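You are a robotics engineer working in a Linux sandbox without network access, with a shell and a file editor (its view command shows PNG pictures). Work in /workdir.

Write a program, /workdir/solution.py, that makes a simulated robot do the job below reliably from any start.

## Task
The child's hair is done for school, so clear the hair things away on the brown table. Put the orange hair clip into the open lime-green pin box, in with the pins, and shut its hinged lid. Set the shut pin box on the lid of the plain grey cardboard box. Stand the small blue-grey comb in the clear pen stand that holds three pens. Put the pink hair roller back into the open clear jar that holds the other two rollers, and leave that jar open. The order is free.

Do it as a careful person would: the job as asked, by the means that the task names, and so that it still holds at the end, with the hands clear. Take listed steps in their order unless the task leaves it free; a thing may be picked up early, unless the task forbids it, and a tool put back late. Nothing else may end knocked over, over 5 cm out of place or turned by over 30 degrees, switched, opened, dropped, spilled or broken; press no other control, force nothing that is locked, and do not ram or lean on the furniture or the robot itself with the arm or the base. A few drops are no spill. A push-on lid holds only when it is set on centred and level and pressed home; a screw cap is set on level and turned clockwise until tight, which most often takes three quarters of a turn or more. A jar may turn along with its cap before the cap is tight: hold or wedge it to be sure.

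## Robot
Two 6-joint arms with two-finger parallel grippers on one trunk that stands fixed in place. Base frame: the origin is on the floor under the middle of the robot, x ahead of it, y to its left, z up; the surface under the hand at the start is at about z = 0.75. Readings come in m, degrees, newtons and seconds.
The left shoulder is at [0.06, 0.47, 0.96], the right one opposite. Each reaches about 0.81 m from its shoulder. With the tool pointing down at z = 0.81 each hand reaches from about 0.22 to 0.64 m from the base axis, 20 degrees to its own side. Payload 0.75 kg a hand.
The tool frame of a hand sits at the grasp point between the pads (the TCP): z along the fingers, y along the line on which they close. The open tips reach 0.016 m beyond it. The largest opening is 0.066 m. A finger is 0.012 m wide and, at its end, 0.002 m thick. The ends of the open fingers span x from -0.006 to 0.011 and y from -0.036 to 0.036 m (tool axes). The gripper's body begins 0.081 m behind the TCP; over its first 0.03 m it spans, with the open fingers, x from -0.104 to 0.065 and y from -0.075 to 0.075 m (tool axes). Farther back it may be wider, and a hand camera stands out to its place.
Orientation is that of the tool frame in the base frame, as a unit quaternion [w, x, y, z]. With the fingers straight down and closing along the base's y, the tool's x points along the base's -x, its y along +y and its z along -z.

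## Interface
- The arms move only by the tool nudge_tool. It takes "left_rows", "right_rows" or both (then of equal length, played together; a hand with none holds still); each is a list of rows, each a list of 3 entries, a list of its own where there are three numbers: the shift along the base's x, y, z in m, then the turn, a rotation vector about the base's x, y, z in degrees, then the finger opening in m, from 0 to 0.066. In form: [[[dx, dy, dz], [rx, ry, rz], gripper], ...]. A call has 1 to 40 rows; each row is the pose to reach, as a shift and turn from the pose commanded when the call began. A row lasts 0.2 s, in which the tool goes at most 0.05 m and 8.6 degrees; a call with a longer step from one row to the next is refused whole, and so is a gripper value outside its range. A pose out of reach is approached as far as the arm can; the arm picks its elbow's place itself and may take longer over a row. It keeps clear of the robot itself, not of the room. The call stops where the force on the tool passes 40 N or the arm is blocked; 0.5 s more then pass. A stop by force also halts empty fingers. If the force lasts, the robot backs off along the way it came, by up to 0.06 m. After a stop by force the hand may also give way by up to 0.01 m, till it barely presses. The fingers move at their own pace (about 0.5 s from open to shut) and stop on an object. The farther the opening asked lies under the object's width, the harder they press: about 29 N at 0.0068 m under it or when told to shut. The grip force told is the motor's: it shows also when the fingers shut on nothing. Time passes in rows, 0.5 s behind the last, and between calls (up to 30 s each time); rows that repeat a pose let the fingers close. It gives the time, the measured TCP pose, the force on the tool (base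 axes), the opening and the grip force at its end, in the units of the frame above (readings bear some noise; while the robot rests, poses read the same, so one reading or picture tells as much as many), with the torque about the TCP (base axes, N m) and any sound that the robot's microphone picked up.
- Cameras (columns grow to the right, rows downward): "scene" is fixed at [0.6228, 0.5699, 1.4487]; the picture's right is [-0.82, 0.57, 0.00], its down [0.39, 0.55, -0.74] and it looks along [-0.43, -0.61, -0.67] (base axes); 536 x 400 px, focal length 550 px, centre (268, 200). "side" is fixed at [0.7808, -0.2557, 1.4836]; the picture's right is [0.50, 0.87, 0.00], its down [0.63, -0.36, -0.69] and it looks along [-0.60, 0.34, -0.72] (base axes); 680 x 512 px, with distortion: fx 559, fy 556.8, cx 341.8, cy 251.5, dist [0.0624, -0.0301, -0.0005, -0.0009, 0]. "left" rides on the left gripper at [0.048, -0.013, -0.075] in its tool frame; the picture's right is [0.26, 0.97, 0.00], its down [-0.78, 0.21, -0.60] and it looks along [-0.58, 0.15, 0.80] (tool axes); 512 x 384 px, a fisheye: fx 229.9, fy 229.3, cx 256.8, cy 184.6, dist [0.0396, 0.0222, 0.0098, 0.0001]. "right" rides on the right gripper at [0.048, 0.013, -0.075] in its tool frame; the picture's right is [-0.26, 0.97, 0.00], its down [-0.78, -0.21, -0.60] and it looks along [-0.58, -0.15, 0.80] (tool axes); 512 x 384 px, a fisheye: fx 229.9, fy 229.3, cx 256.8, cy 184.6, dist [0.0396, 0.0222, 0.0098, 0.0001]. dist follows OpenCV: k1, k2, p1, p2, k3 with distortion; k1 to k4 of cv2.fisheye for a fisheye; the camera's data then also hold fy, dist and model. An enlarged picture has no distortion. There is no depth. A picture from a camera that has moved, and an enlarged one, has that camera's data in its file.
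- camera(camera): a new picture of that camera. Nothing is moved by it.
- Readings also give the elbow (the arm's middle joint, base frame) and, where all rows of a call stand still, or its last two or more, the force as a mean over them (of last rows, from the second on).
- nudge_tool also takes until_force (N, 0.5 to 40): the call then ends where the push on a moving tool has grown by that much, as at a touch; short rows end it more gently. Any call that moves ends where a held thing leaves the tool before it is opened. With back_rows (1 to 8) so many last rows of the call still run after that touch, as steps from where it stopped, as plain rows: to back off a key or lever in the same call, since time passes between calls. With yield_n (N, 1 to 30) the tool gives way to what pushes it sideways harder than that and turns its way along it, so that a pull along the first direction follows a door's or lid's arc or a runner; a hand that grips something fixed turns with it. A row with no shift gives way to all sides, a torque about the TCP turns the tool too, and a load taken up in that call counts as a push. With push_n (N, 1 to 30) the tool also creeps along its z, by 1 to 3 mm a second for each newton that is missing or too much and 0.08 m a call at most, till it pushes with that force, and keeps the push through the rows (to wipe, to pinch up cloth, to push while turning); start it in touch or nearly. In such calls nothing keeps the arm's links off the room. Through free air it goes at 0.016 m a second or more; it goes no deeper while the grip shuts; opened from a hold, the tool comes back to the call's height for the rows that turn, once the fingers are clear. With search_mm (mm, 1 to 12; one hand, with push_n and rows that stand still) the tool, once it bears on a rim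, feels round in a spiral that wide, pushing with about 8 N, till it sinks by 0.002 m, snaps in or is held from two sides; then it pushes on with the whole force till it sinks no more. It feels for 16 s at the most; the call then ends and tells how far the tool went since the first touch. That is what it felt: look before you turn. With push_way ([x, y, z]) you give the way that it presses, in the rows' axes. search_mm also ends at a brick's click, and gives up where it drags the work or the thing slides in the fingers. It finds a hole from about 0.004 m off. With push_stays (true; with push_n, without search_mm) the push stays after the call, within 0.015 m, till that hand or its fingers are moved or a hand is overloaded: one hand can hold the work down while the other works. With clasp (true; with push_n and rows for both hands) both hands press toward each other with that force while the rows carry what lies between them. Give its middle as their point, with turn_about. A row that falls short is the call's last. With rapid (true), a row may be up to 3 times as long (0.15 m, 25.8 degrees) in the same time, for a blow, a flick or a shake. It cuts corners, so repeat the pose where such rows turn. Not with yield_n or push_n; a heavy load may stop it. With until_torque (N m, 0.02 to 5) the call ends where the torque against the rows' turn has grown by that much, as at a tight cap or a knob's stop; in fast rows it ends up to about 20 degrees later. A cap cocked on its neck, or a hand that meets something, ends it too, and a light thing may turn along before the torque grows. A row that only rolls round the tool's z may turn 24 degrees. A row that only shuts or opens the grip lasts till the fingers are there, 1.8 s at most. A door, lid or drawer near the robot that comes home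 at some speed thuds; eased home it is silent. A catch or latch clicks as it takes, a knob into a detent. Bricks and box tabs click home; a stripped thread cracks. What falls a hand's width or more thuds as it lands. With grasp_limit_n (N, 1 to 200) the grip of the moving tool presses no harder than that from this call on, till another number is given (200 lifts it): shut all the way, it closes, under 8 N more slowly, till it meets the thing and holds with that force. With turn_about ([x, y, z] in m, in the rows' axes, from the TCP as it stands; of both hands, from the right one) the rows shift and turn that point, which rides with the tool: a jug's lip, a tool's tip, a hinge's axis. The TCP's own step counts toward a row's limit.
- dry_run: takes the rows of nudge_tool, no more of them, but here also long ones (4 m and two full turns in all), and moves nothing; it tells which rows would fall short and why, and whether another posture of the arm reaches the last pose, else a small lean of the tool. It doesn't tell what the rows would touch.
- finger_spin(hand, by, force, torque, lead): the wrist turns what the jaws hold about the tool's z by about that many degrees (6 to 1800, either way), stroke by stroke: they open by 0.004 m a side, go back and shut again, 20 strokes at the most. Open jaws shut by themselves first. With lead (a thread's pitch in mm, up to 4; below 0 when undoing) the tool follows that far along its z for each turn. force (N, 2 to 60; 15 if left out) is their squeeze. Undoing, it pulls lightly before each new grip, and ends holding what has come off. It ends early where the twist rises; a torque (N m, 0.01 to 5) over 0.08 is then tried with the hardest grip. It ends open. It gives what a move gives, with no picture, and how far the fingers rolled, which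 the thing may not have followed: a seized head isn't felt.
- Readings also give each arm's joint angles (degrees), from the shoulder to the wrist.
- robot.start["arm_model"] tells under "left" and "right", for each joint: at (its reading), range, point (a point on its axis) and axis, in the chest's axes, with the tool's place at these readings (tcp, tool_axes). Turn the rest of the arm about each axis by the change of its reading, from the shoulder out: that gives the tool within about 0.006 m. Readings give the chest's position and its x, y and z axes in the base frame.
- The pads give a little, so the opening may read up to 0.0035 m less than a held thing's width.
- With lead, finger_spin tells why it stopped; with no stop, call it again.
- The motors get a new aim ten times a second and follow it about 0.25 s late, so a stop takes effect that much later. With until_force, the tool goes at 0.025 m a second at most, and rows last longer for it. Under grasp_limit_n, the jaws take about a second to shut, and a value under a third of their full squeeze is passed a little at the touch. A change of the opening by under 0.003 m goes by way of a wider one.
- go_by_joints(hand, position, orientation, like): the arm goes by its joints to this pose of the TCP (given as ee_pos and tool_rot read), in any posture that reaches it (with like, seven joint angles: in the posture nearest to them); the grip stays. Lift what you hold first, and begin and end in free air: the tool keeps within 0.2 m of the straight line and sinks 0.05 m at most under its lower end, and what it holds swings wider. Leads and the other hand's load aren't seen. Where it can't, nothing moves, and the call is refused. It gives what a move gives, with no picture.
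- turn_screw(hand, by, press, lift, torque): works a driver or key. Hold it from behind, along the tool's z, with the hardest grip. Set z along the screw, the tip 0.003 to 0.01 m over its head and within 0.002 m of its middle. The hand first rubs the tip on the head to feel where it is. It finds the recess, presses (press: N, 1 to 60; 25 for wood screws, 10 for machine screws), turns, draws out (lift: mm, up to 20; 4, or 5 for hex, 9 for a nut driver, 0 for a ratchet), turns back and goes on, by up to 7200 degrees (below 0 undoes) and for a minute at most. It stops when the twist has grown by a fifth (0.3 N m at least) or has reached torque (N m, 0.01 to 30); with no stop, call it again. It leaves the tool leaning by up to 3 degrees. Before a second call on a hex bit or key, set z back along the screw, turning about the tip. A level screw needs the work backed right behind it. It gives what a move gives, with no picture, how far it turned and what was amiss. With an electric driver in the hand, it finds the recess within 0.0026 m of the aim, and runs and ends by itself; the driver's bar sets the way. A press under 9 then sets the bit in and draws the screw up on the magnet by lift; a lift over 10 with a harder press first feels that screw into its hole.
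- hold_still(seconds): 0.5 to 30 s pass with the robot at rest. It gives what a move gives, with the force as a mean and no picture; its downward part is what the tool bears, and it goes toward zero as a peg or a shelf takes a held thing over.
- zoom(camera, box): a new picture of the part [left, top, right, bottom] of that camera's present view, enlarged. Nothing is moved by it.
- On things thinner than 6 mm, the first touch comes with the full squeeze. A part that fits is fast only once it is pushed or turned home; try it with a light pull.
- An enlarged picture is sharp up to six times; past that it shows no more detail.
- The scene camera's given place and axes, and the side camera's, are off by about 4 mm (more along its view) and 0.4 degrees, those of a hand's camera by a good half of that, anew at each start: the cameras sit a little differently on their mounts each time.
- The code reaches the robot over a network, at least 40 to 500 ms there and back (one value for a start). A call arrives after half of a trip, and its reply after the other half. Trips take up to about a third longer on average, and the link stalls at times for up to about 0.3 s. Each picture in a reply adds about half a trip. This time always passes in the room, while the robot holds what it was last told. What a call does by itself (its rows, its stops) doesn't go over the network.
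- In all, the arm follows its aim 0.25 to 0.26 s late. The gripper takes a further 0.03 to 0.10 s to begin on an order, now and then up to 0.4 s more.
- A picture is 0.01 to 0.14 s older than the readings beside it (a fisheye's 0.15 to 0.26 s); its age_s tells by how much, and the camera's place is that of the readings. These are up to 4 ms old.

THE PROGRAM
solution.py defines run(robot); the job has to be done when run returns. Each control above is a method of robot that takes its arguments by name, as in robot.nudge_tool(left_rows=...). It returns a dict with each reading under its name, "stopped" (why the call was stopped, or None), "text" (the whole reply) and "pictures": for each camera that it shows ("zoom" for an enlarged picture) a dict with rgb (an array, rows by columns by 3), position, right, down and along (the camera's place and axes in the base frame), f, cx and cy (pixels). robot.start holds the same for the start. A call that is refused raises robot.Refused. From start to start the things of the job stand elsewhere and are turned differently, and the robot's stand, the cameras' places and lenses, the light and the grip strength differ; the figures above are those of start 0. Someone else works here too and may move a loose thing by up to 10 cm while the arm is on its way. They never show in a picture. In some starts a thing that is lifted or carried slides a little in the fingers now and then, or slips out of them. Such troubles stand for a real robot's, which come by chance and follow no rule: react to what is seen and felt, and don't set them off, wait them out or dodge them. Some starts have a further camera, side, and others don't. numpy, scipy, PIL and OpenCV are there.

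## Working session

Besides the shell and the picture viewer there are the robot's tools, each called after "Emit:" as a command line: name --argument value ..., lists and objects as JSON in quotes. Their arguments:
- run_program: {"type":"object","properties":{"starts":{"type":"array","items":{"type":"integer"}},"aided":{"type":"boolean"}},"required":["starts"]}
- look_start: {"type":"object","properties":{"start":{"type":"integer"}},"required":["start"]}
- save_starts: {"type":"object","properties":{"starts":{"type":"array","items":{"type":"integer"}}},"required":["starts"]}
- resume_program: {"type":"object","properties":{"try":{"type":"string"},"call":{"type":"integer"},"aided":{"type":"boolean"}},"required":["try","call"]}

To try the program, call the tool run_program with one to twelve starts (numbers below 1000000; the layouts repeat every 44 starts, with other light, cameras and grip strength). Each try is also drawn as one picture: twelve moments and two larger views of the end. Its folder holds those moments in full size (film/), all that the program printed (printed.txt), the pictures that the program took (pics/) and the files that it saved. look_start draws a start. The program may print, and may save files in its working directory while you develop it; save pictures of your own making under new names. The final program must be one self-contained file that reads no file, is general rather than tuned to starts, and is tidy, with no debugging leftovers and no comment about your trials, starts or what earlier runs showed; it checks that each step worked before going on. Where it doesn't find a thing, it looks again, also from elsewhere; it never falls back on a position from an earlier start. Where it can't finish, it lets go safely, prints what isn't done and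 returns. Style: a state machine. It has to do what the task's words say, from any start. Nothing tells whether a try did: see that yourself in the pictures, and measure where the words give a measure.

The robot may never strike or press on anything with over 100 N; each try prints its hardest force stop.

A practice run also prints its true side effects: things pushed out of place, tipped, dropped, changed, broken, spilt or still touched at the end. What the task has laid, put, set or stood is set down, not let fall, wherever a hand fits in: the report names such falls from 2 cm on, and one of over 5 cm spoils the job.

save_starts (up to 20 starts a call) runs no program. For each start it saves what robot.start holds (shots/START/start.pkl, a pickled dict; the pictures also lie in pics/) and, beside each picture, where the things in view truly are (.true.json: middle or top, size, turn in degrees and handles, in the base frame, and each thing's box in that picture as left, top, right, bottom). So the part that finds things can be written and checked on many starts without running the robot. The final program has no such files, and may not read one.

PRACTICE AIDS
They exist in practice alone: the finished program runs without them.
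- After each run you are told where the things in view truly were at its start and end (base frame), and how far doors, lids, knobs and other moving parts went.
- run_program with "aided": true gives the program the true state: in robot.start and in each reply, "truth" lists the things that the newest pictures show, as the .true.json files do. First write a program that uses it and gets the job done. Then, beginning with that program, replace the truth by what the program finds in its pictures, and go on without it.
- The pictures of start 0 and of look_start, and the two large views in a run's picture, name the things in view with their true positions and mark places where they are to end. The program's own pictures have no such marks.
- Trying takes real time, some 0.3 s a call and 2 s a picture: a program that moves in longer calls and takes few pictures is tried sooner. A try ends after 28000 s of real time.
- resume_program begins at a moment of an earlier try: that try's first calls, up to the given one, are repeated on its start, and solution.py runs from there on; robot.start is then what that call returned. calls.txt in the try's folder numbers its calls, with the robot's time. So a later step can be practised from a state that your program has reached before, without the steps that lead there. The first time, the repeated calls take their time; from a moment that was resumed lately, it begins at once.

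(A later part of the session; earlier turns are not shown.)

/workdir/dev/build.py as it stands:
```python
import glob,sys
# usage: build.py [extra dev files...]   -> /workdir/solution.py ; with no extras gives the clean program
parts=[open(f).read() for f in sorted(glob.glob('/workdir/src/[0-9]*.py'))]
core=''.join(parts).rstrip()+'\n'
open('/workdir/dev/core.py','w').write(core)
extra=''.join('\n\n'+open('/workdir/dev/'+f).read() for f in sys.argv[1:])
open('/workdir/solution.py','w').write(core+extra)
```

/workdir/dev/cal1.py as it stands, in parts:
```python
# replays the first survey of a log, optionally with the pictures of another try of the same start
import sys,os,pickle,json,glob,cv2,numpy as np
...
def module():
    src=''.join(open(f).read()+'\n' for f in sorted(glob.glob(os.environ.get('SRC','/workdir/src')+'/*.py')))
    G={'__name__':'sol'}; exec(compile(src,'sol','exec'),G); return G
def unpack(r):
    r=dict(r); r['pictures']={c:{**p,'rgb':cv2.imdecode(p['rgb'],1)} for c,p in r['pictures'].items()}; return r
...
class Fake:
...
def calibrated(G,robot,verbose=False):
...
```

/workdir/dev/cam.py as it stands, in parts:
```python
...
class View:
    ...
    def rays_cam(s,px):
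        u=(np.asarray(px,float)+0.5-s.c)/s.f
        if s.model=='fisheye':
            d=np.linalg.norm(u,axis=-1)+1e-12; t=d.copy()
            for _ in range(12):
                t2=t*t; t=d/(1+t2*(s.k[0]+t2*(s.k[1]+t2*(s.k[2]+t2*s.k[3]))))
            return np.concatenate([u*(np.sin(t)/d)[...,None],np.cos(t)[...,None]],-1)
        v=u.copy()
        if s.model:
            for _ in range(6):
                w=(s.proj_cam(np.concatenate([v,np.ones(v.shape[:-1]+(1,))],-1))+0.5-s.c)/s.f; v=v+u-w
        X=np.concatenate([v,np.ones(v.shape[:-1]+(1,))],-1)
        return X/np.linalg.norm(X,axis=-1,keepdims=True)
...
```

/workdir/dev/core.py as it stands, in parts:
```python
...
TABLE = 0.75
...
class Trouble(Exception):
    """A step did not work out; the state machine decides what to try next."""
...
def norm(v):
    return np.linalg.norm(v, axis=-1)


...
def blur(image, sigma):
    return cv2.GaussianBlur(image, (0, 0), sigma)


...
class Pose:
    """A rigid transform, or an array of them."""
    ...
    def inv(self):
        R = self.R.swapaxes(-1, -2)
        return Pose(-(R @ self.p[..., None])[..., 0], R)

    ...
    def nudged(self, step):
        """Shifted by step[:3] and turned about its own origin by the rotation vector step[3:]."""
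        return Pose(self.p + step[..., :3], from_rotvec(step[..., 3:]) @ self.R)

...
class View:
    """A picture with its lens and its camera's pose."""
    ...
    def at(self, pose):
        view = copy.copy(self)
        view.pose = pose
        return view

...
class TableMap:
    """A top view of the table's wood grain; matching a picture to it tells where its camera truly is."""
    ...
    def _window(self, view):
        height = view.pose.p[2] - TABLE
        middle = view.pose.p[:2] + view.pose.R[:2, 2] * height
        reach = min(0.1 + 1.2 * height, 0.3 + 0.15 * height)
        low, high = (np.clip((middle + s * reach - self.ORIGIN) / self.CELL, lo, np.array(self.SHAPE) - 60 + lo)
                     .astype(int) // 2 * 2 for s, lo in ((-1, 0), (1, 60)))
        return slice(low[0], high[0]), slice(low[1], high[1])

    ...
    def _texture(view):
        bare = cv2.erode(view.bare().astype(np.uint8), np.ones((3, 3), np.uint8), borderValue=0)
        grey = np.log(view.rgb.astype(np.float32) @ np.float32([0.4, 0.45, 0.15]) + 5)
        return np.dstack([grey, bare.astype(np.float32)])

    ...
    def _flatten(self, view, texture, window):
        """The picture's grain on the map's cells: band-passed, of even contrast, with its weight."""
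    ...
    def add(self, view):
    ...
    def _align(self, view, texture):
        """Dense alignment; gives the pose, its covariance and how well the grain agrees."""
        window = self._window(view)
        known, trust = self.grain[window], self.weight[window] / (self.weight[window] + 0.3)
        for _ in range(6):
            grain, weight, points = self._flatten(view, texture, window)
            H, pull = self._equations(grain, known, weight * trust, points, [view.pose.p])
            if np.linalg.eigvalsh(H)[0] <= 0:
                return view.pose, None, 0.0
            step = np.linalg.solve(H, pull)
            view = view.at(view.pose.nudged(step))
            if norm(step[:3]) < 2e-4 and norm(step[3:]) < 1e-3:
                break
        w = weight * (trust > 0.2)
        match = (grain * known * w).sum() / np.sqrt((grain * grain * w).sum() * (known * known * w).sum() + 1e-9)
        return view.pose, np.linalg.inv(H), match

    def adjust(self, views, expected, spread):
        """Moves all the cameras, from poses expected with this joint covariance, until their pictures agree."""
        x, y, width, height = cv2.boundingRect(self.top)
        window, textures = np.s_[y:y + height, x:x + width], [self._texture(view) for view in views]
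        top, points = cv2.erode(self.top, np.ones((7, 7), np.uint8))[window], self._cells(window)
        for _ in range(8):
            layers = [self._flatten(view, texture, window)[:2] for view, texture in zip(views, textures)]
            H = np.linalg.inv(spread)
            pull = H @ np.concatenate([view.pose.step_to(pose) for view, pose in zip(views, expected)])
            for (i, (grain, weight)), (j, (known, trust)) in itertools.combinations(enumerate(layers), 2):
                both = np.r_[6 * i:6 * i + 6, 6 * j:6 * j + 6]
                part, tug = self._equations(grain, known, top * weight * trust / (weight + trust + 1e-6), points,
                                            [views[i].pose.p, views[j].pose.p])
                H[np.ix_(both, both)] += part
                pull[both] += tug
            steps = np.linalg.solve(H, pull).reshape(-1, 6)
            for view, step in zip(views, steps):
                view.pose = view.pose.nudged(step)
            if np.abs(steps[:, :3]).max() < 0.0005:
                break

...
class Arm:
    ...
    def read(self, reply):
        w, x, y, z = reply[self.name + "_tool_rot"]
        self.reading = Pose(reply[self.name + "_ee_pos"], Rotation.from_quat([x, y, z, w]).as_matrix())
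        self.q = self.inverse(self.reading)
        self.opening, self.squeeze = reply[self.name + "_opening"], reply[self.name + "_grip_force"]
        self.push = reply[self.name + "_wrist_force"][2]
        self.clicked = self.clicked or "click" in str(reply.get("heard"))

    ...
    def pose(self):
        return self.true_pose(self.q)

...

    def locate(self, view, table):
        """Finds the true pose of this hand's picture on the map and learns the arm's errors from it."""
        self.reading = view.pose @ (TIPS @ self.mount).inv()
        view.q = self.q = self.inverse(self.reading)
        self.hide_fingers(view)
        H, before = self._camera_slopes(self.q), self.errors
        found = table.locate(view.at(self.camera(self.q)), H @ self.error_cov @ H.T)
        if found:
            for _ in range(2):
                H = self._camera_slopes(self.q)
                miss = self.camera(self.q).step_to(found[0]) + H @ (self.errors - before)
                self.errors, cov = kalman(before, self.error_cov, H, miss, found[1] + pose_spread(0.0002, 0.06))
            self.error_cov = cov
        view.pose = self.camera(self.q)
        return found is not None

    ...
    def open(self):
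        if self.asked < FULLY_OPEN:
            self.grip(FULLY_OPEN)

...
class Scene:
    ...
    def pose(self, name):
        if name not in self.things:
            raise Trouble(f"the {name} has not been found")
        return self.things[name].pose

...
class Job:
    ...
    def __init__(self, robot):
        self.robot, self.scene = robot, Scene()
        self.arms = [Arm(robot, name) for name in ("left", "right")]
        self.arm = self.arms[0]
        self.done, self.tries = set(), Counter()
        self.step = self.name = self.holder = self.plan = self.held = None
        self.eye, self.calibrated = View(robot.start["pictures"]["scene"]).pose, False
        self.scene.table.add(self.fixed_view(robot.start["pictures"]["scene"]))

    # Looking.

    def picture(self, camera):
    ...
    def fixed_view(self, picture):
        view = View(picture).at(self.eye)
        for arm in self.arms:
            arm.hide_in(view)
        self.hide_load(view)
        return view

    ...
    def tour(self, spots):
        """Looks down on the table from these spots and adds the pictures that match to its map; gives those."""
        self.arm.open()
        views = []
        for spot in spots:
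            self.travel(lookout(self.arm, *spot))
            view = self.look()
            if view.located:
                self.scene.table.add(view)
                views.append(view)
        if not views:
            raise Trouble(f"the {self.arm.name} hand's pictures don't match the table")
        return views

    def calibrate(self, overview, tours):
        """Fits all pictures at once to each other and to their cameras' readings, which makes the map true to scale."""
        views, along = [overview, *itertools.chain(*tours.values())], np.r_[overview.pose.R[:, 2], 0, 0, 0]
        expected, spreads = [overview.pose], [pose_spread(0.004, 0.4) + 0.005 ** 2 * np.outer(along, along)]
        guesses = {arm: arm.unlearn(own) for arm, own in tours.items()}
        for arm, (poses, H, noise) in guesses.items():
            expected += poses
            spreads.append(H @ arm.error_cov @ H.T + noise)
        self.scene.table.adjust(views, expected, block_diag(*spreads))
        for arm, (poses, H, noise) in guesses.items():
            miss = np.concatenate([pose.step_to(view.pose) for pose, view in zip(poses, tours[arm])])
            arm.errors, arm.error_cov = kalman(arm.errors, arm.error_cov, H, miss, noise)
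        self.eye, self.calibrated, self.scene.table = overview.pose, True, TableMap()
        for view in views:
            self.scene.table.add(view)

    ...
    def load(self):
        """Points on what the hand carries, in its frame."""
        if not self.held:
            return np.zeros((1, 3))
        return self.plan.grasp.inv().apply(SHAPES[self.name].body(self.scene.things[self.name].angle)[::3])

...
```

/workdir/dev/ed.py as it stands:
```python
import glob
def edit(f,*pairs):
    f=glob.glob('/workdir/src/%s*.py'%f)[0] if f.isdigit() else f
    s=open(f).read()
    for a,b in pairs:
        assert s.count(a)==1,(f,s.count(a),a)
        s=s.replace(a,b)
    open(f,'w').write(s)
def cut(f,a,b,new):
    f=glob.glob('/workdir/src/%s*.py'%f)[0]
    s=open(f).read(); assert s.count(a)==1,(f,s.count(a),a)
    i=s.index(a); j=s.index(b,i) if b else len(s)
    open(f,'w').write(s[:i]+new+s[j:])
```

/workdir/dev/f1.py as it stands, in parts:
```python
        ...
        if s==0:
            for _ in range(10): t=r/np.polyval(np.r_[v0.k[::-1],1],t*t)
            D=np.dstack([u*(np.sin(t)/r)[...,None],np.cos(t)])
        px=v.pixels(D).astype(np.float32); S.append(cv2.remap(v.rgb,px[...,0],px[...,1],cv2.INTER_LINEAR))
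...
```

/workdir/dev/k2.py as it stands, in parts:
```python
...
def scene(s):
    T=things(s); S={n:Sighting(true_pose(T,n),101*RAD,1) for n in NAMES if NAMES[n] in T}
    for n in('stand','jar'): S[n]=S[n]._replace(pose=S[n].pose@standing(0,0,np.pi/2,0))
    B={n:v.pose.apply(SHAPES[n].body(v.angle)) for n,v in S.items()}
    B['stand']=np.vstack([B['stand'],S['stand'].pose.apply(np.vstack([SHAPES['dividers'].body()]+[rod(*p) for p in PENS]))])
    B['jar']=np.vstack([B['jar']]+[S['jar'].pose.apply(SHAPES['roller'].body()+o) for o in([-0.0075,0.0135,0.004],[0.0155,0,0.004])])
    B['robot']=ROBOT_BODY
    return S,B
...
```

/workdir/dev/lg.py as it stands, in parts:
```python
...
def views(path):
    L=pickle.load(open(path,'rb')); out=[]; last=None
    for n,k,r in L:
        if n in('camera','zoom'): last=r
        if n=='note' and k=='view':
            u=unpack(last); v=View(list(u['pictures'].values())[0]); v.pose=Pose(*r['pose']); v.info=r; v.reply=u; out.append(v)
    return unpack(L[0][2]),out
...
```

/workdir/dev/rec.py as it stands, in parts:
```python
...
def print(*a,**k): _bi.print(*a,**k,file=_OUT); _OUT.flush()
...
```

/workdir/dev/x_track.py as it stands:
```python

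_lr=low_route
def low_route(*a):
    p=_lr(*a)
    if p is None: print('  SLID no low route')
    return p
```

```bash
cd /workdir/dev; cat > cal6.py <<'E'
from cal1 import *
import scipy.linalg as sl
G=module(); globals().update({k:v for k,v in G.items() if not k.startswith('__')})
ST=[]
solve=np.linalg.solve
def spy(H,b):
    x=solve(H,b)
    if len(H)>6:
        s=x.reshape(-1,6); ST.append('%.2f/%.1f'%(sl.eigvalsh(H,np.linalg.inv(SP[0]))[0],np.abs(s[:,:3]).max()*1e3))
    return x
np.linalg.solve=spy
SP=[]; adj=TableMap.adjust
def _adj(s,v,e,sp): SP[:]=[sp]; return adj(s,v,e,sp)
TableMap.adjust=_adj
loc=TableMap.locate; N=[0]
def _loc(s,view,spread):
    if N[0]==4: s.random=np.random.default_rng(seed)
    N[0]+=1; return loc(s,view,spread)
TableMap.locate=_loc
for seed in map(int,sys.argv[1:]):
    N[0]=0; robot=Fake('/workdir/runs/065_start222/log.pkl','/workdir/keep/222_pics')
    ST.clear(); job,out=calibrated(G,robot,True)
    print(seed,' '.join(ST),flush=True)
E
OMP_NUM_THREADS=1 python3 cal6.py 25 46 | sed 's/\([0-9]\.[0-9][0-9]\)[0-9]\{5,\}/\1/g'
```

```text
 look right True [0.61] off [ 0.  -0.4  0.5 -1.3 -0.  -0.5] [ 2.6 -4.7  0.3]
 look right True [0.57, 0.57, 0.57] off [ 0.1 -0.1  0.1 -1.4  0.1 -0.5] [ 2.9 -5.6  0.5]
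 look right True [0.73] off [ 0.1 -0.2  0.4 -1.4 -0.2 -0.5] [ 2.8 -5.6  0.8]
 look right True [0.83] off [ 0.1  0.2 -0.3 -1.4  0.  -0.5] [ 0.4 -8.2  0.9]
 look left True [0.69] off [ 0.7  0.  -1.1  0.1 -0.5  5.1] [ 9.7 -3.4  4. ]
 look left True [0.61] off [-1.3 -2.   2.4  3.8 -2.4  2.4] [  2.4 -10.   -3. ]
 look left True [0.76] off [-1.3 -1.5  1.7  4.1 -1.6  2.4] [  2.1 -13.2  -4.3]
 look left True [0.0, 0.66] off [-1.9 -2.5  2.3  4.  -1.5  1.7] [ 10.1 -14.1  -7.9]
  moved [-3.3  1.4 -3.5] [ 0.5  0.1 -0.2]
  moved [-2.5  7.4 -0.6] [ 0.2 -0.   0.3]
  moved [-3.4 11.2 -0.1] [-0.1 -0.2  0.2]
  moved [-3.1  9.7 -1. ] [ 0.  -0.2  0.2]
  moved [-2.1 10.7 -3.1] [-0.  -0.3  0.2]
  moved [-25.3 -11.4 -26.7] [ 3.8 -4.8  1. ]
  moved [-5.8  6.9 -1. ] [ 0.3 -0.4  0.1]
  moved [-3.8  8.  -1.1] [ 0.2 -0.2  0. ]
  moved [-10.9  11.1   9. ] [ 0.7 -1.1  0. ]
   left [-1.9  1.7 -1.7  4.4  0.7  1.6] [ 1.4 -1.8 -1.5] [ 0.2 -1.   0.1] [-2.1 -2.9  3. ] [ 0.1 -0.7  0.  -0.3 -0. ]
   right [ 0.5 -0.5  0.8 -1.4 -0.6 -0.4] [ 1.7 -0.1 -0.2] [-0.1  0.1  0. ] [-1.4 -1.4  0.1] [-0.   0.1  0.   0.2 -0. ]
25 1.00/18.6 1.00/10.7 1.00/9.2 1.00/9.2 1.00/11.1 1.00/14.0 1.00/13.8 1.00/14.1
 look right True [0.61] off [ 0.  -0.4  0.5 -1.3 -0.  -0.5] [ 2.6 -4.7  0.3]
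 look right True [0.57, 0.57, 0.57] off [ 0.1 -0.1  0.1 -1.4  0.1 -0.5] [ 2.9 -5.6  0.5]
 look right True [0.73] off [ 0.1 -0.2  0.4 -1.4 -0.2 -0.5] [ 2.8 -5.6  0.8]
 look right True [0.83] off [ 0.1  0.2 -0.3 -1.4  0.  -0.5] [ 0.4 -8.2  0.9]
 look left True [0.52, 0.75] off [-2.3  1.1 -1.1  4.5 -0.7  1.4] [ 5.9 -7.6 -3. ]
 look left True [0.66] off [-1.5  0.4  0.   4.1 -0.8  2.2] [  3.9 -10.3  -2.8]
 look left True [0.79] off [-1.5  0.6 -0.4  4.1 -0.5  2.2] [  4.1 -10.6  -3.2]
 look left True [0.77] off [-1.7  0.3 -0.2  4.  -0.5  2.2] [  6.1 -11.   -3.8]
  moved [-2.5  1.3 -3.6] [ 0.5  0.2 -0.2]
  moved [-3.2  9.4 -0.3] [ 0.1 -0.   0.3]
  moved [-3.  12.9  0.3] [-0.2 -0.1  0.2]
  moved [-2.7 11.8 -0. ] [-0.1 -0.   0.2]
  moved [-1.2 11.4 -1.1] [-0.   0.   0.2]
  moved [-3.3  9.   0.6] [0.2 0.1 0.2]
  moved [-3.   8.5  1.3] [0.3 0.1 0. ]
  moved [-3.9  8.9  0.9] [0.2 0.  0.1]
  moved [-5.4 11.   1.8] [ 0.1 -0.   0.2]
   left [-1.6  0.4 -0.4  4.2 -0.2  2. ] [ 0.6 -1.9 -1.5] [ 0.1 -0.3  0.2] [-3.3 -2.7  2.5] [ 0.1 -0.1  0.   0.3 -0. ]
   right [ 0.6 -0.1  0.3 -1.5 -0.3 -0.3] [0.7 0.2 0.8] [-0.1  0.1  0. ] [-1.4 -1.5  0.1] [-0.1  0.1  0.   0.  -0. ]
46 1.00/11.6 1.00/1.0 1.00/0.2
```

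```bash
cd /workdir/dev; cat > cal7.py <<'E'
# alignment from perturbed starts, for several dampings
from cal1 import *
import time
G=module(); globals().update({k:v for k,v in G.items() if not k.startswith('__')})
def equations(self, grain, known, weight, points, eyes):
        agree = blur(grain * known, 8) / np.sqrt(blur(grain * grain, 8) * blur(known * known, 8) + 1e-3)
        w = weight * cv2.erode(np.uint8(weight > 0), np.ones((3, 3), np.uint8)) * np.clip(agree, 0, 1) ** 2
        use = w > 0.01
        use[1::2] = False
        def slopes(image):
            (gx, gy), columns = (g[use] / self.CELL for g in np.gradient(image)), []
            for sign, d in zip((1, -1), points[use] - np.array(eyes)[:, None]):
                g = sign * np.stack([gx, gy, -(gx * d[:, 0] + gy * d[:, 1]) / d[:, 2]], -1)
                columns += [g, np.cross(d, g)]
            return np.hstack(columns)
        A, B, w = slopes(known), slopes(grain), w[use][:, None] / 4 * (use.sum() >= 1000)
        H = (A * w).T @ B; M=(A+B)/2
        return (H + H.T) / 2, (M*w).T@M, (M * w).T @ (grain - known)[use]
def align(self,view,texture,lam,n=12):
    window = self._window(view)
    known, trust = self.grain[window], self.weight[window] / (self.weight[window] + 0.3)
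    for i in range(n):
        grain, weight, points = self._flatten(view, texture, window)
        H, F, pull = equations(self,grain, known, weight * trust, points, [view.pose.p])
        K=(1-lam)*H+lam*F
        if np.linalg.eigvalsh(K)[0] <= 0: return view.pose,99
        step = np.linalg.solve(K, pull)
        view = view.at(view.pose.nudged(step))
        if norm(step[:3]) < 2e-4 and norm(step[3:]) < 1e-3: return view.pose,i+1
    return view.pose,50
loc=TableMap.locate; CASES=[]
def _loc(s,view,spread):
    r=loc(s,view,spread)
    if r: CASES.append((copy.deepcopy(s),view,spread,r))
    return r
TableMap.locate=_loc
R={}; rng=np.random.default_rng(0); LAMS=(0,0.25,0.5,1)
for d in sys.argv[2:]:
    CASES.clear(); calibrated(G,Fake(d+'/log.pkl'))
    for s,view,spread,r in CASES:
        tex=s._texture(view); ref=align(s,view.at(r[0]),tex,0.5,20)[0]
        for k in range(2):
            h=ref.p[2]-TABLE; e=rng.normal(size=6)*[0.0007,0.0007,0.002,0.02,0.02,0.005]
            e[:2]+=e[[4,3]]*[h,-h]
            for lam in LAMS:
                p,n=align(s,view.at(ref.nudged(e)),tex,lam)
                R.setdefault(lam,[]).append([norm(e[:3])*1e3,norm(p.p-ref.p)*1e3,n,norm(r[0].p-ref.p)*1e3])
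pickle.dump(R,open(sys.argv[1],'wb'))
E
time (OMP_NUM_THREADS=1 python3 cal7.py /tmp/r1.pkl ../runs/063_start18[4-9] ../runs/065* & OMP_NUM_THREADS=1 python3 cal7.py /tmp/r2.pkl ../runs/062_start17* ../runs/062_start18[0-2]; wait); python3 - <<'E'
import pickle,numpy as np
np.set_printoptions(precision=2,suppress=True,linewidth=200)
A,B=[pickle.load(open(f,'rb')) for f in('/tmp/r1.pkl','/tmp/r2.pkl')]
for lam in A:
    v=np.array(A[lam]+B[lam]); ok=v[:,1]<1.5
    print(lam,len(v),'ok',ok.mean(),'ok if start<10mm',ok[v[:,0]<10].mean(),'iters',np.percentile(v[ok,2],[50,90,99]),'err',np.percentile(v[ok,1],[50,90,99]),'bad: converged elsewhere',((~ok)&(v[:,2]<50)).sum(),'unconverged',((~ok)&(v[:,2]==50)).sum(),'indef',(v[:,2]==99).sum(), 'max err',v[:,1].max())
print(np.percentile(v[:,0],[10,50,90]),np.sort(v[:,3])[-8:])
E
```

```text
0 218 ok 0.7201834862385321 ok if start<10mm 0.7777777777777778 iters [ 5.   7.4 12. ] err [0.01 0.07 0.27] bad: converged elsewhere 2 unconverged 16 indef 43 max err 1726.43651059553
0.25 218 ok 0.9678899082568807 ok if start<10mm 0.9703703703703703 iters [ 4.   6.  10.9] err [0.02 0.1  0.3 ] bad: converged elsewhere 1 unconverged 1 indef 5 max err 273.31058114767205
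0.5 218 ok 0.981651376146789 ok if start<10mm 0.9925925925925926 iters [4.   5.   7.87] err [0.03 0.12 0.88] bad: converged elsewhere 0 unconverged 2 indef 2 max err 98.34238869724724
1 218 ok 0.981651376146789 ok if start<10mm 0.9851851851851852 iters [ 5.  7. 10.] err [0.06 0.16 0.45] bad: converged elsewhere 1 unconverged 1 indef 2 max err 11.477029141558194
[ 3.62  8.99 14.41] [0.23 0.23 0.76 0.76 2.04 2.04 4.45 4.45]
real	4m13.942s
user	8m1.536s
sys	0m7.878s
```

```bash
cd /workdir/dev; cat > cal8.py <<'E'
# the same on later (close) looks
from cal1 import *
src=open('cal7.py').read(); exec(src[src.index('G=module()'):src.index('loc=TableMap')])
class U(pickle.Unpickler):
    def persistent_load(s,n): return G[n]
R={}; rng=np.random.default_rng(0); LAMS=(0,0.5,1); RAT=[]
for d in sys.argv[2:]:
    table=U(open(d+'/table1.pkl','rb')).load(); L=pickle.load(open(d+'/log.pkl','rb')); pic=None; k=0
    for l in L:
        if l[0]=='camera': pic=l[2]
        if l[0]=='note' and l[1]=='view' and l[2]['n']>26 and l[2]['ok']:
            k+=1
            if k%2: continue
            view=View(unpack(pic)['pictures'][l[2]['hand']]); view.pose=Pose(*l[2]['pose'])
            view.hidden=np.unpackbits(l[2]['hidden']).reshape(view.hidden.shape); tex=table._texture(view)
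            ref,n=align(table,view,tex,0.5,20)
            if n>=50: print('no ref',d[-3:],l[2]['n']); continue
            w=table._window(view); g,wt,pts=table._flatten(view.at(ref),tex,w)
            H,F,_=equations(table,g,table.grain[w],wt*table.weight[w]/(table.weight[w]+0.3),pts,[ref.p])
            import scipy.linalg as sl; RAT.append(sl.eigvalsh(H,F)[[0,-1]])
            h=ref.p[2]-TABLE; e=rng.normal(size=6)*[0.0005,0.0005,0.001,0.012,0.012,0.005]; e[:2]+=e[[4,3]]*[h,-h]
            for lam in LAMS:
                p,n=align(table,view.at(ref.nudged(e)),tex,lam)
                R.setdefault(lam,[]).append([norm(e[:3])*1e3,norm(p.p-ref.p)*1e3,n,norm(view.pose.p-ref.p)*1e3])
print(np.percentile(np.array(RAT)*100,[1,10,50,90],axis=0).T)
pickle.dump(R,open(sys.argv[1],'wb'))
E
time (OMP_NUM_THREADS=1 python3 cal8.py /tmp/r1.pkl ../runs/063_start18[4-9] ../runs/065* & OMP_NUM_THREADS=1 python3 cal8.py /tmp/r2.pkl ../runs/062_start17* ../runs/062_start18[0-2]; wait); python3 - <<'E'
import pickle,numpy as np
np.set_printoptions(precision=2,suppress=True,linewidth=200)
A,B=[pickle.load(open(f,'rb')) for f in('/tmp/r1.pkl','/tmp/r2.pkl')]
for lam in A:
    v=np.array(A[lam]+B[lam]); ok=v[:,1]<1.0
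    print(lam,len(v),'ok %.3f'%ok.mean(),'iters',np.percentile(v[ok,2],[50,90,99]),'err',np.percentile(v[ok,1],[50,90,99]),'bad: converged elsewhere',((~ok)&(v[:,2]<50)).sum(),'unconverged',((~ok)&(v[:,2]==50)).sum(),'indef',(v[:,2]==99).sum(), 'max err',v[:,1].max())
print(np.percentile(v[:,0],[10,50,90]),np.sort(v[:,3])[-8:])
E
```

```text
[[46.7 62.2 72.  79.3]
 [88.7 92.  94.3 95.8]]
[[47.6 62.4 73.1 78.3]
 [90.5 91.9 94.4 96.2]]
0 272 ok 0.820 iters [ 4.  8. 50.] err [0.01 0.06 0.14] bad: converged elsewhere 2 unconverged 11 indef 36 max err 9050.412816984417
0.5 272 ok 1.000 iters [3. 4. 6.] err [0.02 0.07 0.18] bad: converged elsewhere 0 unconverged 0 indef 0 max err 0.3069262510231515
1 272 ok 1.000 iters [3. 4. 6.] err [0.04 0.12 0.29] bad: converged elsewhere 0 unconverged 0 indef 0 max err 0.3508280660582013
[1.37 2.79 5.48] [1.09 1.19 1.2  1.47 1.57 1.71 2.68 7.66]
real	2m3.672s
user	3m44.452s
sys	0m7.915s
```

```bash
cd /workdir/dev; PYTHONPATH=. python3 - <<'E'
from ed import *
edit('20',("""        use[1::2] = False

        def slopes(image):
            (gx, gy), columns = (g[use] / self.CELL for g in np.gradient(image)), []
            for sign, d in zip((1, -1), points[use] - np.array(eyes)[:, None]):
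                g = sign * np.stack([gx, gy, -(gx * d[:, 0] + gy * d[:, 1]) / d[:, 2]], -1)
                columns += [g, np.cross(d, g)]
            return np.hstack(columns)

        A, B, w = slopes(known), slopes(grain), w[use][:, None] / 4 * (use.sum() >= 1000)
        H = (A * w).T @ B
        return (H + H.T) / 2, ((A + B) / 2 * w).T @ (grain - known)[use]
""","""        use[1::2] = False
        (gx, gy), columns = (g[use] / self.CELL for g in np.gradient((known + grain) / 2)), []
        for sign, d in zip((1, -1), points[use] - np.array(eyes)[:, None]):
            g = sign * np.stack([gx, gy, -(gx * d[:, 0] + gy * d[:, 1]) / d[:, 2]], -1)
            columns += [g, np.cross(d, g)]
        slopes = np.hstack(columns)
        weighted = slopes.T * w[use] / 4 * (use.sum() >= 1000)
        return weighted @ slopes, weighted @ (grain - known)[use]
"""),
("""        for _ in range(6):
            grain, weight, points = self._flatten(view, texture, window)""","""        for _ in range(10):
            grain, weight, points = self._flatten(view, texture, window)"""),
("""        for _ in range(8):
            layers""","""        for _ in range(12):
            layers"""),
("np.abs(steps[:, :3]).max() < 0.0005","np.abs(steps[:, :3]).max() < 0.0003"))
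E
cat > cal9.py <<'E'
from cal1 import *
G=module(); globals().update({k:v for k,v in G.items() if not k.startswith('__')})
import time
ST=[]; solve=np.linalg.solve
def spy(H,b):
    x=solve(H,b)
    if len(H)>6: ST.append('%.1f'%(np.abs(x.reshape(-1,6)[:,:3]).max()*1e3))
    return x
np.linalg.solve=spy
R={}
for d in sys.argv[2:]:
    ST.clear(); t=time.process_time(); job,out=calibrated(G,Fake(d+'/log.pkl'))
    z=[(np.abs(a.errors-a.first_guess[0])/np.sqrt(np.diag(a.first_guess[1]))) for a in job.arms]
    R[d]=[(v.pose.p,v.pose.R) for v in out['views']]
    print(d[-3:],len(out['views']),'%.0fs'%(time.process_time()-t),'min match %.2f'%min(out['match']),'z',*['%.1f(%d)'%(x.max(),x.argmax()) for x in z],'|',*ST,flush=True)
pickle.dump(R,open(sys.argv[1],'wb'))
E
D="../runs/063_* ../runs/062_* ../runs/065_*"; OMP_NUM_THREADS=1 python3 cal9.py /tmp/r1.pkl $D > /tmp/a.txt & SRC=/workdir/src_062 OMP_NUM_THREADS=1 python3 cal9.py /tmp/r2.pkl $D > /tmp/b.txt; wait; paste /tmp/a.txt /tmp/b.txt | expand -t 80; python3 - <<'E'
import pickle,numpy as np
np.set_printoptions(precision=1,suppress=True,linewidth=200)
A,B=[pickle.load(open(f,'rb')) for f in('/tmp/r1.pkl','/tmp/r2.pkl')]
for d in A:
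    if len(A[d])==len(B[d]): print(d[-3:],np.array([np.linalg.norm(a[0]-b[0])*1e3 for a,b in zip(A[d],B[d])]))
E
```

```text
184 9 15s min match 0.59 z 1.4(14) 1.4(13) | 2.5 0.2                            184 9 15s min match 0.59 z 1.4(14) 1.4(13) | 2.6 0.1
185 9 14s min match 0.68 z 1.2(3) 1.1(13) | 9.3 0.8 0.2                         185 9 11s min match 0.66 z 1.2(3) 1.1(13) | 9.6 0.3
186 9 13s min match 0.62 z 1.1(3) 1.1(14) | 2.3 0.5 0.1                         186 9 12s min match 0.62 z 1.1(3) 1.1(14) | 2.4 0.2
187 9 13s min match 0.61 z 1.1(3) 0.8(14) | 2.4 0.3                             187 9 13s min match 0.61 z 1.1(3) 0.8(14) | 2.7 0.1
188 9 16s min match 0.59 z 0.7(10) 1.2(12) | 5.3 0.6 0.2                        188 9 13s min match 0.59 z 0.7(10) 1.2(12) | 5.8 0.2
189 8 12s min match 0.28 z 1.0(12) 0.6(3) | 2.6 0.2                             189 8 11s min match 0.00 z 1.0(12) 0.6(3) | 2.7 0.1
190 9 14s min match 0.76 z 1.1(5) 1.1(3) | 7.4 0.8 0.2                          190 9 12s min match 0.76 z 1.1(5) 1.1(3) | 7.7 0.4
191 9 14s min match 0.68 z 1.7(12) 1.1(3) | 6.3 0.5 0.2                         191 9 13s min match 0.68 z 1.7(12) 1.1(3) | 6.5 0.3
176 9 16s min match 0.67 z 1.2(14) 1.7(14) | 5.2 0.7 0.2                        176 9 12s min match 0.67 z 1.2(14) 1.7(14) | 5.4 0.3
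177 9 15s min match 0.75 z 1.8(3) 1.6(3) | 5.5 0.4 0.1                          177 9 13s min match 0.75 z 1.8(3) 1.6(3) | 5.8 0.0
178 9 15s min match 0.61 z 1.6(3) 0.9(12) | 7.6 0.9 0.4 0.1                     178 9 12s min match 0.62 z 1.6(3) 0.9(12) | 8.3 0.5
179 8 13s min match 0.00 z 0.8(14) 0.8(12) | 8.4 0.7 0.2                        179 8 11s min match 0.00 z 0.8(14) 0.8(12) | 9.4 0.1
180 9 15s min match 0.70 z 0.8(13) 0.9(14) | 6.8 0.8 0.3                        180 9 13s min match 0.70 z 0.8(13) 1.0(14) | 7.2 0.3
181 9 14s min match 0.61 z 1.9(14) 0.9(13) | 3.0 0.4 0.1                        181 9 12s min match 0.61 z 1.9(14) 0.9(13) | 3.5 0.2
182 8 13s min match 0.38 z 1.2(10) 1.1(3) | 6.2 0.3 0.1                         182 8 11s min match 0.00 z 1.1(10) 1.1(3) | 6.7 0.1
183 9 18s min match 0.59 z 0.7(13) 1.0(3) | 14.5 1.6 0.6 0.2                    183 9 16s min match 0.59 z 0.7(13) 1.0(3) | 16.0 0.8 0.2
222 9 19s min match 0.58 z 1.6(3) 0.6(13) | 10.0 1.6 0.7 0.4 0.3                222 9 15s min match 0.58 z 1.6(3) 0.6(13) | 11.7 1.0 0.3
184 [0.  0.  0.1 0.  0.1 0.  0.1 0.1 0. ]
185 [0.1 0.  0.  0.  0.  0.1 0.  0.  0.2]
186 [0.  0.  0.1 0.1 0.1 0.  0.1 0.  0.1]
187 [0.1 0.2 0.1 0.1 0.1 0.1 0.2 0.1 0.1]
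188 [0.1 0.  0.1 0.1 0.1 0.1 0.  0.1 0.1]
189 [0.1 0.1 0.1 0.1 0.1 0.1 0.1 0. ]
190 [0.1 0.  0.  0.  0.  0.  0.  0.  0. ]
191 [0.1 0.  0.  0.  0.  0.  0.  0.  0.1]
176 [0.1 0.1 0.1 0.1 0.1 0.1 0.1 0.1 0.1]
177 [0.1 0.  0.  0.  0.1 0.  0.  0.  0. ]
178 [0.1 0.  0.1 0.1 0.  0.  0.1 0.1 0.1]
179 [0.1 0.1 0.1 0.1 0.1 0.1 0.1 0.1]
180 [0.2 0.1 0.1 0.1 0.1 0.1 0.2 0.2 0.1]
181 [0.1 0.  0.1 0.1 0.1 0.  0.1 0.  0.1]
182 [0.  0.1 0.1 0.1 0.  0.  0.  0. ]
183 [0.2 0.1 0.1 0.1 0.1 0.  0.1 0.1 0.1]
222 [0.1 0.1 0.2 0.2 0.2 0.2 0.2 0.2 0.2]
```

```bash
cd /workdir/dev; PYTHONPATH=. python3 - <<'E'
from ed import *
edit('30',('''    def locate(self, view, table):
        """Finds the true pose of this hand's picture''','''    def is_plausible(self):
        guess, spread = self.first_guess
        return (np.abs(self.errors - guess) < 5 * np.sqrt(np.diag(spread))).all()

    def locate(self, view, table):
        """Finds the true pose of this hand's picture'''))
edit('80',('''        self.eye, self.calibrated = View(robot.start["pictures"]["scene"]).pose, False
        self.scene.table.add(self.fixed_view(robot.start["pictures"]["scene"]))

    # Looking.
''','''        self.start_afresh()
        self.scene.table.add(self.fixed_view(robot.start["pictures"]["scene"]))

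    # Looking.

    def start_afresh(self):
        """Goes by the cameras' and arms' readings alone, with an empty map of the table."""
        self.eye, self.calibrated, self.scene.table = View(self.robot.start["pictures"]["scene"]).pose, False, TableMap()
        for arm in self.arms:
            arm.errors, arm.error_cov = arm.first_guess
'''),
('''        if not views:
            raise Trouble(f"the {self.arm.name} hand's pictures don't match the table")
''','''        if not views or not self.arm.is_plausible():
            self.start_afresh()
            raise Trouble(f"the {self.arm.name} hand's pictures don't match the table")
'''),
('''        self.eye, self.calibrated, self.scene.table = overview.pose, True, TableMap()
''','''        if not all(arm.is_plausible() for arm in self.arms):
            self.start_afresh()
            raise Trouble("the pictures of the table don't fit together")
        self.eye, self.calibrated, self.scene.table = overview.pose, True, TableMap()
'''),
('''        self.eye, self.calibrated, self.scene.table = View(self.robot.start["pictures"]["scene"]).pose, False, TableMap()
''','''        self.eye = View(self.robot.start["pictures"]["scene"]).pose
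        self.calibrated, self.scene.table = False, TableMap()
'''))
E
awk 'length>120' ../src/*.py; cat > z.py <<'E'
from cal1 import *
G=module()
class U(pickle.Unpickler):
    def persistent_load(s,n): return None if n in('robot','table') else G['SHAPES'][n[6:]] if n.startswith('shape:') else G[n]
Z=[]
for d in sorted(glob.glob('/workdir/runs/06[0-5]_*')):
    z=0
    for f in glob.glob(d+'/snap*.pkl'):
        job=U(open(f,'rb')).load()[0]
        for a in job.arms:
            x=np.abs(a.errors-a.first_guess[0])/np.sqrt(np.diag(a.first_guess[1]))
            if x.max()>z: z,k=x.max(),x.argmax()
    if z: Z.append('%.1f(%d)'%(z,k))
print(*Z)
E
python3 z.py
```

```text
1.6(14) 1.3(10) 2.4(14) 1.3(14) 1.2(3) 1.3(3) 1.9(14) 1.9(14) 2.0(3) 1.6(5) 1.6(12) 1.6(12) 1.7(14) 1.8(3) 1.6(3) 0.8(12) 1.0(14) 1.9(14) 1.8(10) 1.0(3) 1.5(14) 1.3(3) 1.2(3) 1.2(3) 1.4(10) 1.0(15) 1.4(4) 1.9(12) 1.6(3)
```

```bash
cd /workdir/dev; cat > x_bad.py <<'E'
# development only: spoils the first calibration, to exercise the fresh start
_adj=TableMap.adjust; _BAD=[1]
def _adjust(self,views,e,s):
    _adj(self,views,e,s)
    if _BAD:
        _BAD.clear()
        for v in views[5:7]: v.pose=v.pose.nudged(np.array([0.1,0.2,0.1,0.2,0,0.1]))
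TableMap.adjust=_adjust
E
python3 build.py x_trace.py x_track.py x_bad.py rec.py
```

```text
(no output)
```

Emit:
run_program --starts '[222,192]' --aided true

```text
start 222: the program ran to its end; ended at 448 s after 207 calls; force stops 0; side effects: none; picture: runs/068_start222/film.png
truly, at the start (base frame, m): orange hair clip middle [0.469, -0.21, 0.751], turned 107.0 degrees; pin box middle [0.447, -0.046, 0.76], turned 98.0 degrees; pin box lid middle [0.407, -0.051, 0.799], turned to 101.1 degrees (shut 0.0, open 115.0); gift box lid middle [0.59, 0.09, 0.811], turned -90.0 degrees; fine comb middle [0.301, 0.25, 0.751], turned -90.0 degrees; pen stand middle [0.47, 0.28, 0.788], turned -90.0 degrees; hair roller middle [0.37, -0.007, 0.78], turned 98.0 degrees; roller jar middle [0.45, 0.15, 0.794], turned -90.0 degrees; hair pin middle [0.433, -0.047, 0.755], turned 103.0 degrees; hair pin middle [0.447, -0.046, 0.755], turned 98.0 degrees; hair pin middle [0.461, -0.044, 0.755], turned 93.0 degrees; pen middle [0.463, 0.253, 0.811], turned -91.0 degrees; orange hair clip jaw middle [0.468, -0.207, 0.758], turned to -0.0 degrees (shut 0.0, open 26.0); pen middle [0.463, 0.286, 0.812], turned -87.0 degrees; hair roller middle [0.442, 0.164, 0.784], turned -145.0 degrees; hair roller middle [0.465, 0.15, 0.784], turned -145.0 degrees
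truly, at the end (base frame, m): orange hair clip middle [0.592, 0.091, 0.82], turned -179.0 degrees; pin box middle [0.59, 0.091, 0.823], turned 137.0 degrees; pin box lid middle [0.591, 0.091, 0.837], turned to -0.0 degrees (shut 0.0, open 115.0); gift box lid middle [0.59, 0.09, 0.811], turned -90.0 degrees; fine comb middle [0.455, 0.276, 0.801], turned 93.0 degrees; pen stand middle [0.47, 0.28, 0.788], turned -90.0 degrees; hair roller middle [0.442, 0.137, 0.784], turned 53.0 degrees; roller jar middle [0.449, 0.148, 0.794], turned -95.0 degrees; pen middle [0.464, 0.286, 0.813], turned -85.0 degrees; pen middle [0.48, 0.292, 0.808], turned -89.0 degrees; pen middle [0.463, 0.253, 0.811], turned -91.0 degrees; folded notice middle [0.573, 0.494, 0.765], its own corners [[0.49, 0.458, 0.75], [0.51, 0.442, 0.807], [0.611, 0.566, 0.807], [0.591, 0.583, 0.75]], 53% lying open; hair roller middle [0.442, 0.164, 0.784], turned -146.0 degrees; hair piece middle [0.56, -0.275, 0.753], its own corners [[0.541, -0.135, 0.753], [0.521, -0.375, 0.753], [0.593, -0.415, 0.753], [0.579, -0.135, 0.753]], 100% lying open; charging plug middle [0.574, 0.295, 0.753], turned 141.0 degrees; hair roller middle [0.467, 0.147, 0.784], turned -154.0 degrees
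truly, parts that move: pin box lid turns from 0 (shut) to 115 (open) degrees: 101.1 at the start, 0 to 101.1 on the way, -0 at the end; orange hair clip jaw turns from 0 (shut) to 26 (open) degrees: -0 at the start, -0 to -0 on the way, -0 at the end; section clip jaw turns from 0 (shut) to 26 (open) degrees: -0 at the start, -0 to -0 on the way, -0 at the end

start 192: the program ran to its end; ended at 448 s after 215 calls; force stops 0; side effects: none; picture: runs/068_start192/film.png
truly, at the start (base frame, m): orange hair clip middle [0.43, -0.106, 0.751], turned 165.0 degrees; pin box middle [0.308, -0.132, 0.76], turned 108.0 degrees; pin box lid middle [0.271, -0.145, 0.799], turned to 101.1 degrees (shut 0.0, open 115.0); gift box lid middle [0.54, 0.04, 0.811], turned -90.0 degrees; fine comb middle [0.251, 0.2, 0.751], turned -90.0 degrees; pen stand middle [0.42, 0.23, 0.788], turned -90.0 degrees; hair roller middle [0.226, -0.026, 0.78], turned -167.0 degrees; roller jar middle [0.4, 0.1, 0.794], turned -90.0 degrees; hair roller middle [0.392, 0.114, 0.784], turned -145.0 degrees; hair roller middle [0.415, 0.1, 0.784], turned -145.0 degrees; pen middle [0.413, 0.203, 0.811], turned -91.0 degrees; pen middle [0.413, 0.236, 0.812], turned -87.0 degrees; pen middle [0.43, 0.242, 0.808], turned -89.0 degrees; hair pin middle [0.322, -0.128, 0.755], turned 103.0 degrees; hair pin middle [0.309, -0.132, 0.755], turned 108.0 degrees; hair pin middle [0.296, -0.136, 0.755], turned 113.0 degrees
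truly, at the end (base frame, m): orange hair clip middle [0.542, 0.04, 0.82], turned 121.0 degrees; pin box middle [0.542, 0.042, 0.823], turned 76.0 degrees; pin box lid middle [0.543, 0.042, 0.837], turned to -0.0 degrees (shut 0.0, open 115.0); gift box lid middle [0.54, 0.04, 0.811], turned -90.0 degrees; fine comb middle [0.405, 0.225, 0.801], turned -89.0 degrees; pen stand middle [0.42, 0.23, 0.788], turned -90.0 degrees; hair roller middle [0.393, 0.088, 0.784], turned -106.0 degrees; roller jar middle [0.399, 0.101, 0.794], turned -90.0 degrees; pen middle [0.414, 0.236, 0.813], turned -86.0 degrees; pen middle [0.43, 0.242, 0.808], turned -89.0 degrees; folded notice middle [0.523, 0.444, 0.765], its own corners [[0.44, 0.408, 0.75], [0.46, 0.392, 0.807], [0.561, 0.516, 0.807], [0.541, 0.533, 0.75]], 53% lying open; pen middle [0.413, 0.203, 0.812], turned -91.0 degrees; hair piece middle [0.51, -0.325, 0.753], its own corners [[0.491, -0.185, 0.753], [0.471, -0.425, 0.753], [0.543, -0.465, 0.753], [0.529, -0.185, 0.753]], 100% lying open; hairbrush middle [0.598, -0.358, 0.77], turned -90.0 degrees; charging plug middle [0.524, 0.245, 0.753], turned 141.0 degrees; phone middle [0.596, 0.353, 0.754], turned 141.0 degrees
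truly, parts that move: pin box lid turns from 0 (shut) to 115 (open) degrees: 101.1 at the start, 0 to 101.1 on the way, -0 at the end; orange hair clip jaw turns from 0 (shut) to 26 (open) degrees: -0 at the start, -0 to -0 on the way, -0 at the end; section clip jaw turns from 0 (shut) to 26 (open) degrees: -0 at the start, -0 to -0 on the way, -0 at the end
```

```bash
cd /workdir/dev; python3 rep.py 68; python3 build.py x_trace.py x_track.py rec.py
```

```text
##### 068_start192
      Trouble: the pictures of the table don't fit together
  roller>jar l5.6
      SLID jam #72-76 rose 6.0 short 0.0
  comb>stand l7.0 | clip>pin r2.8
      hold #141 SLID 11.2 q 0.43 0.56 0.58 [1.2 0.2 1.3] -6.4°
  pin box>lid r2.2
      follow pin box #175 [6.6 1.6] 1.8° q0.44 lid 1.6
  pin box>grey r4.9
      real 386 s, cpu 66 s, calls 216 looks 91 99F
##### 068_start222
      Trouble: the pictures of the table don't fit together
  roller>jar l6.3 | comb>stand l3.5 | clip>pin r3.3 | pin box>lid r0.4
      follow pin box #170 [6.1 1.9] -0.2° q0.47 lid 1.0
  pin box>grey l5.5
      real 383 s, cpu 67 s, calls 208 looks 
```

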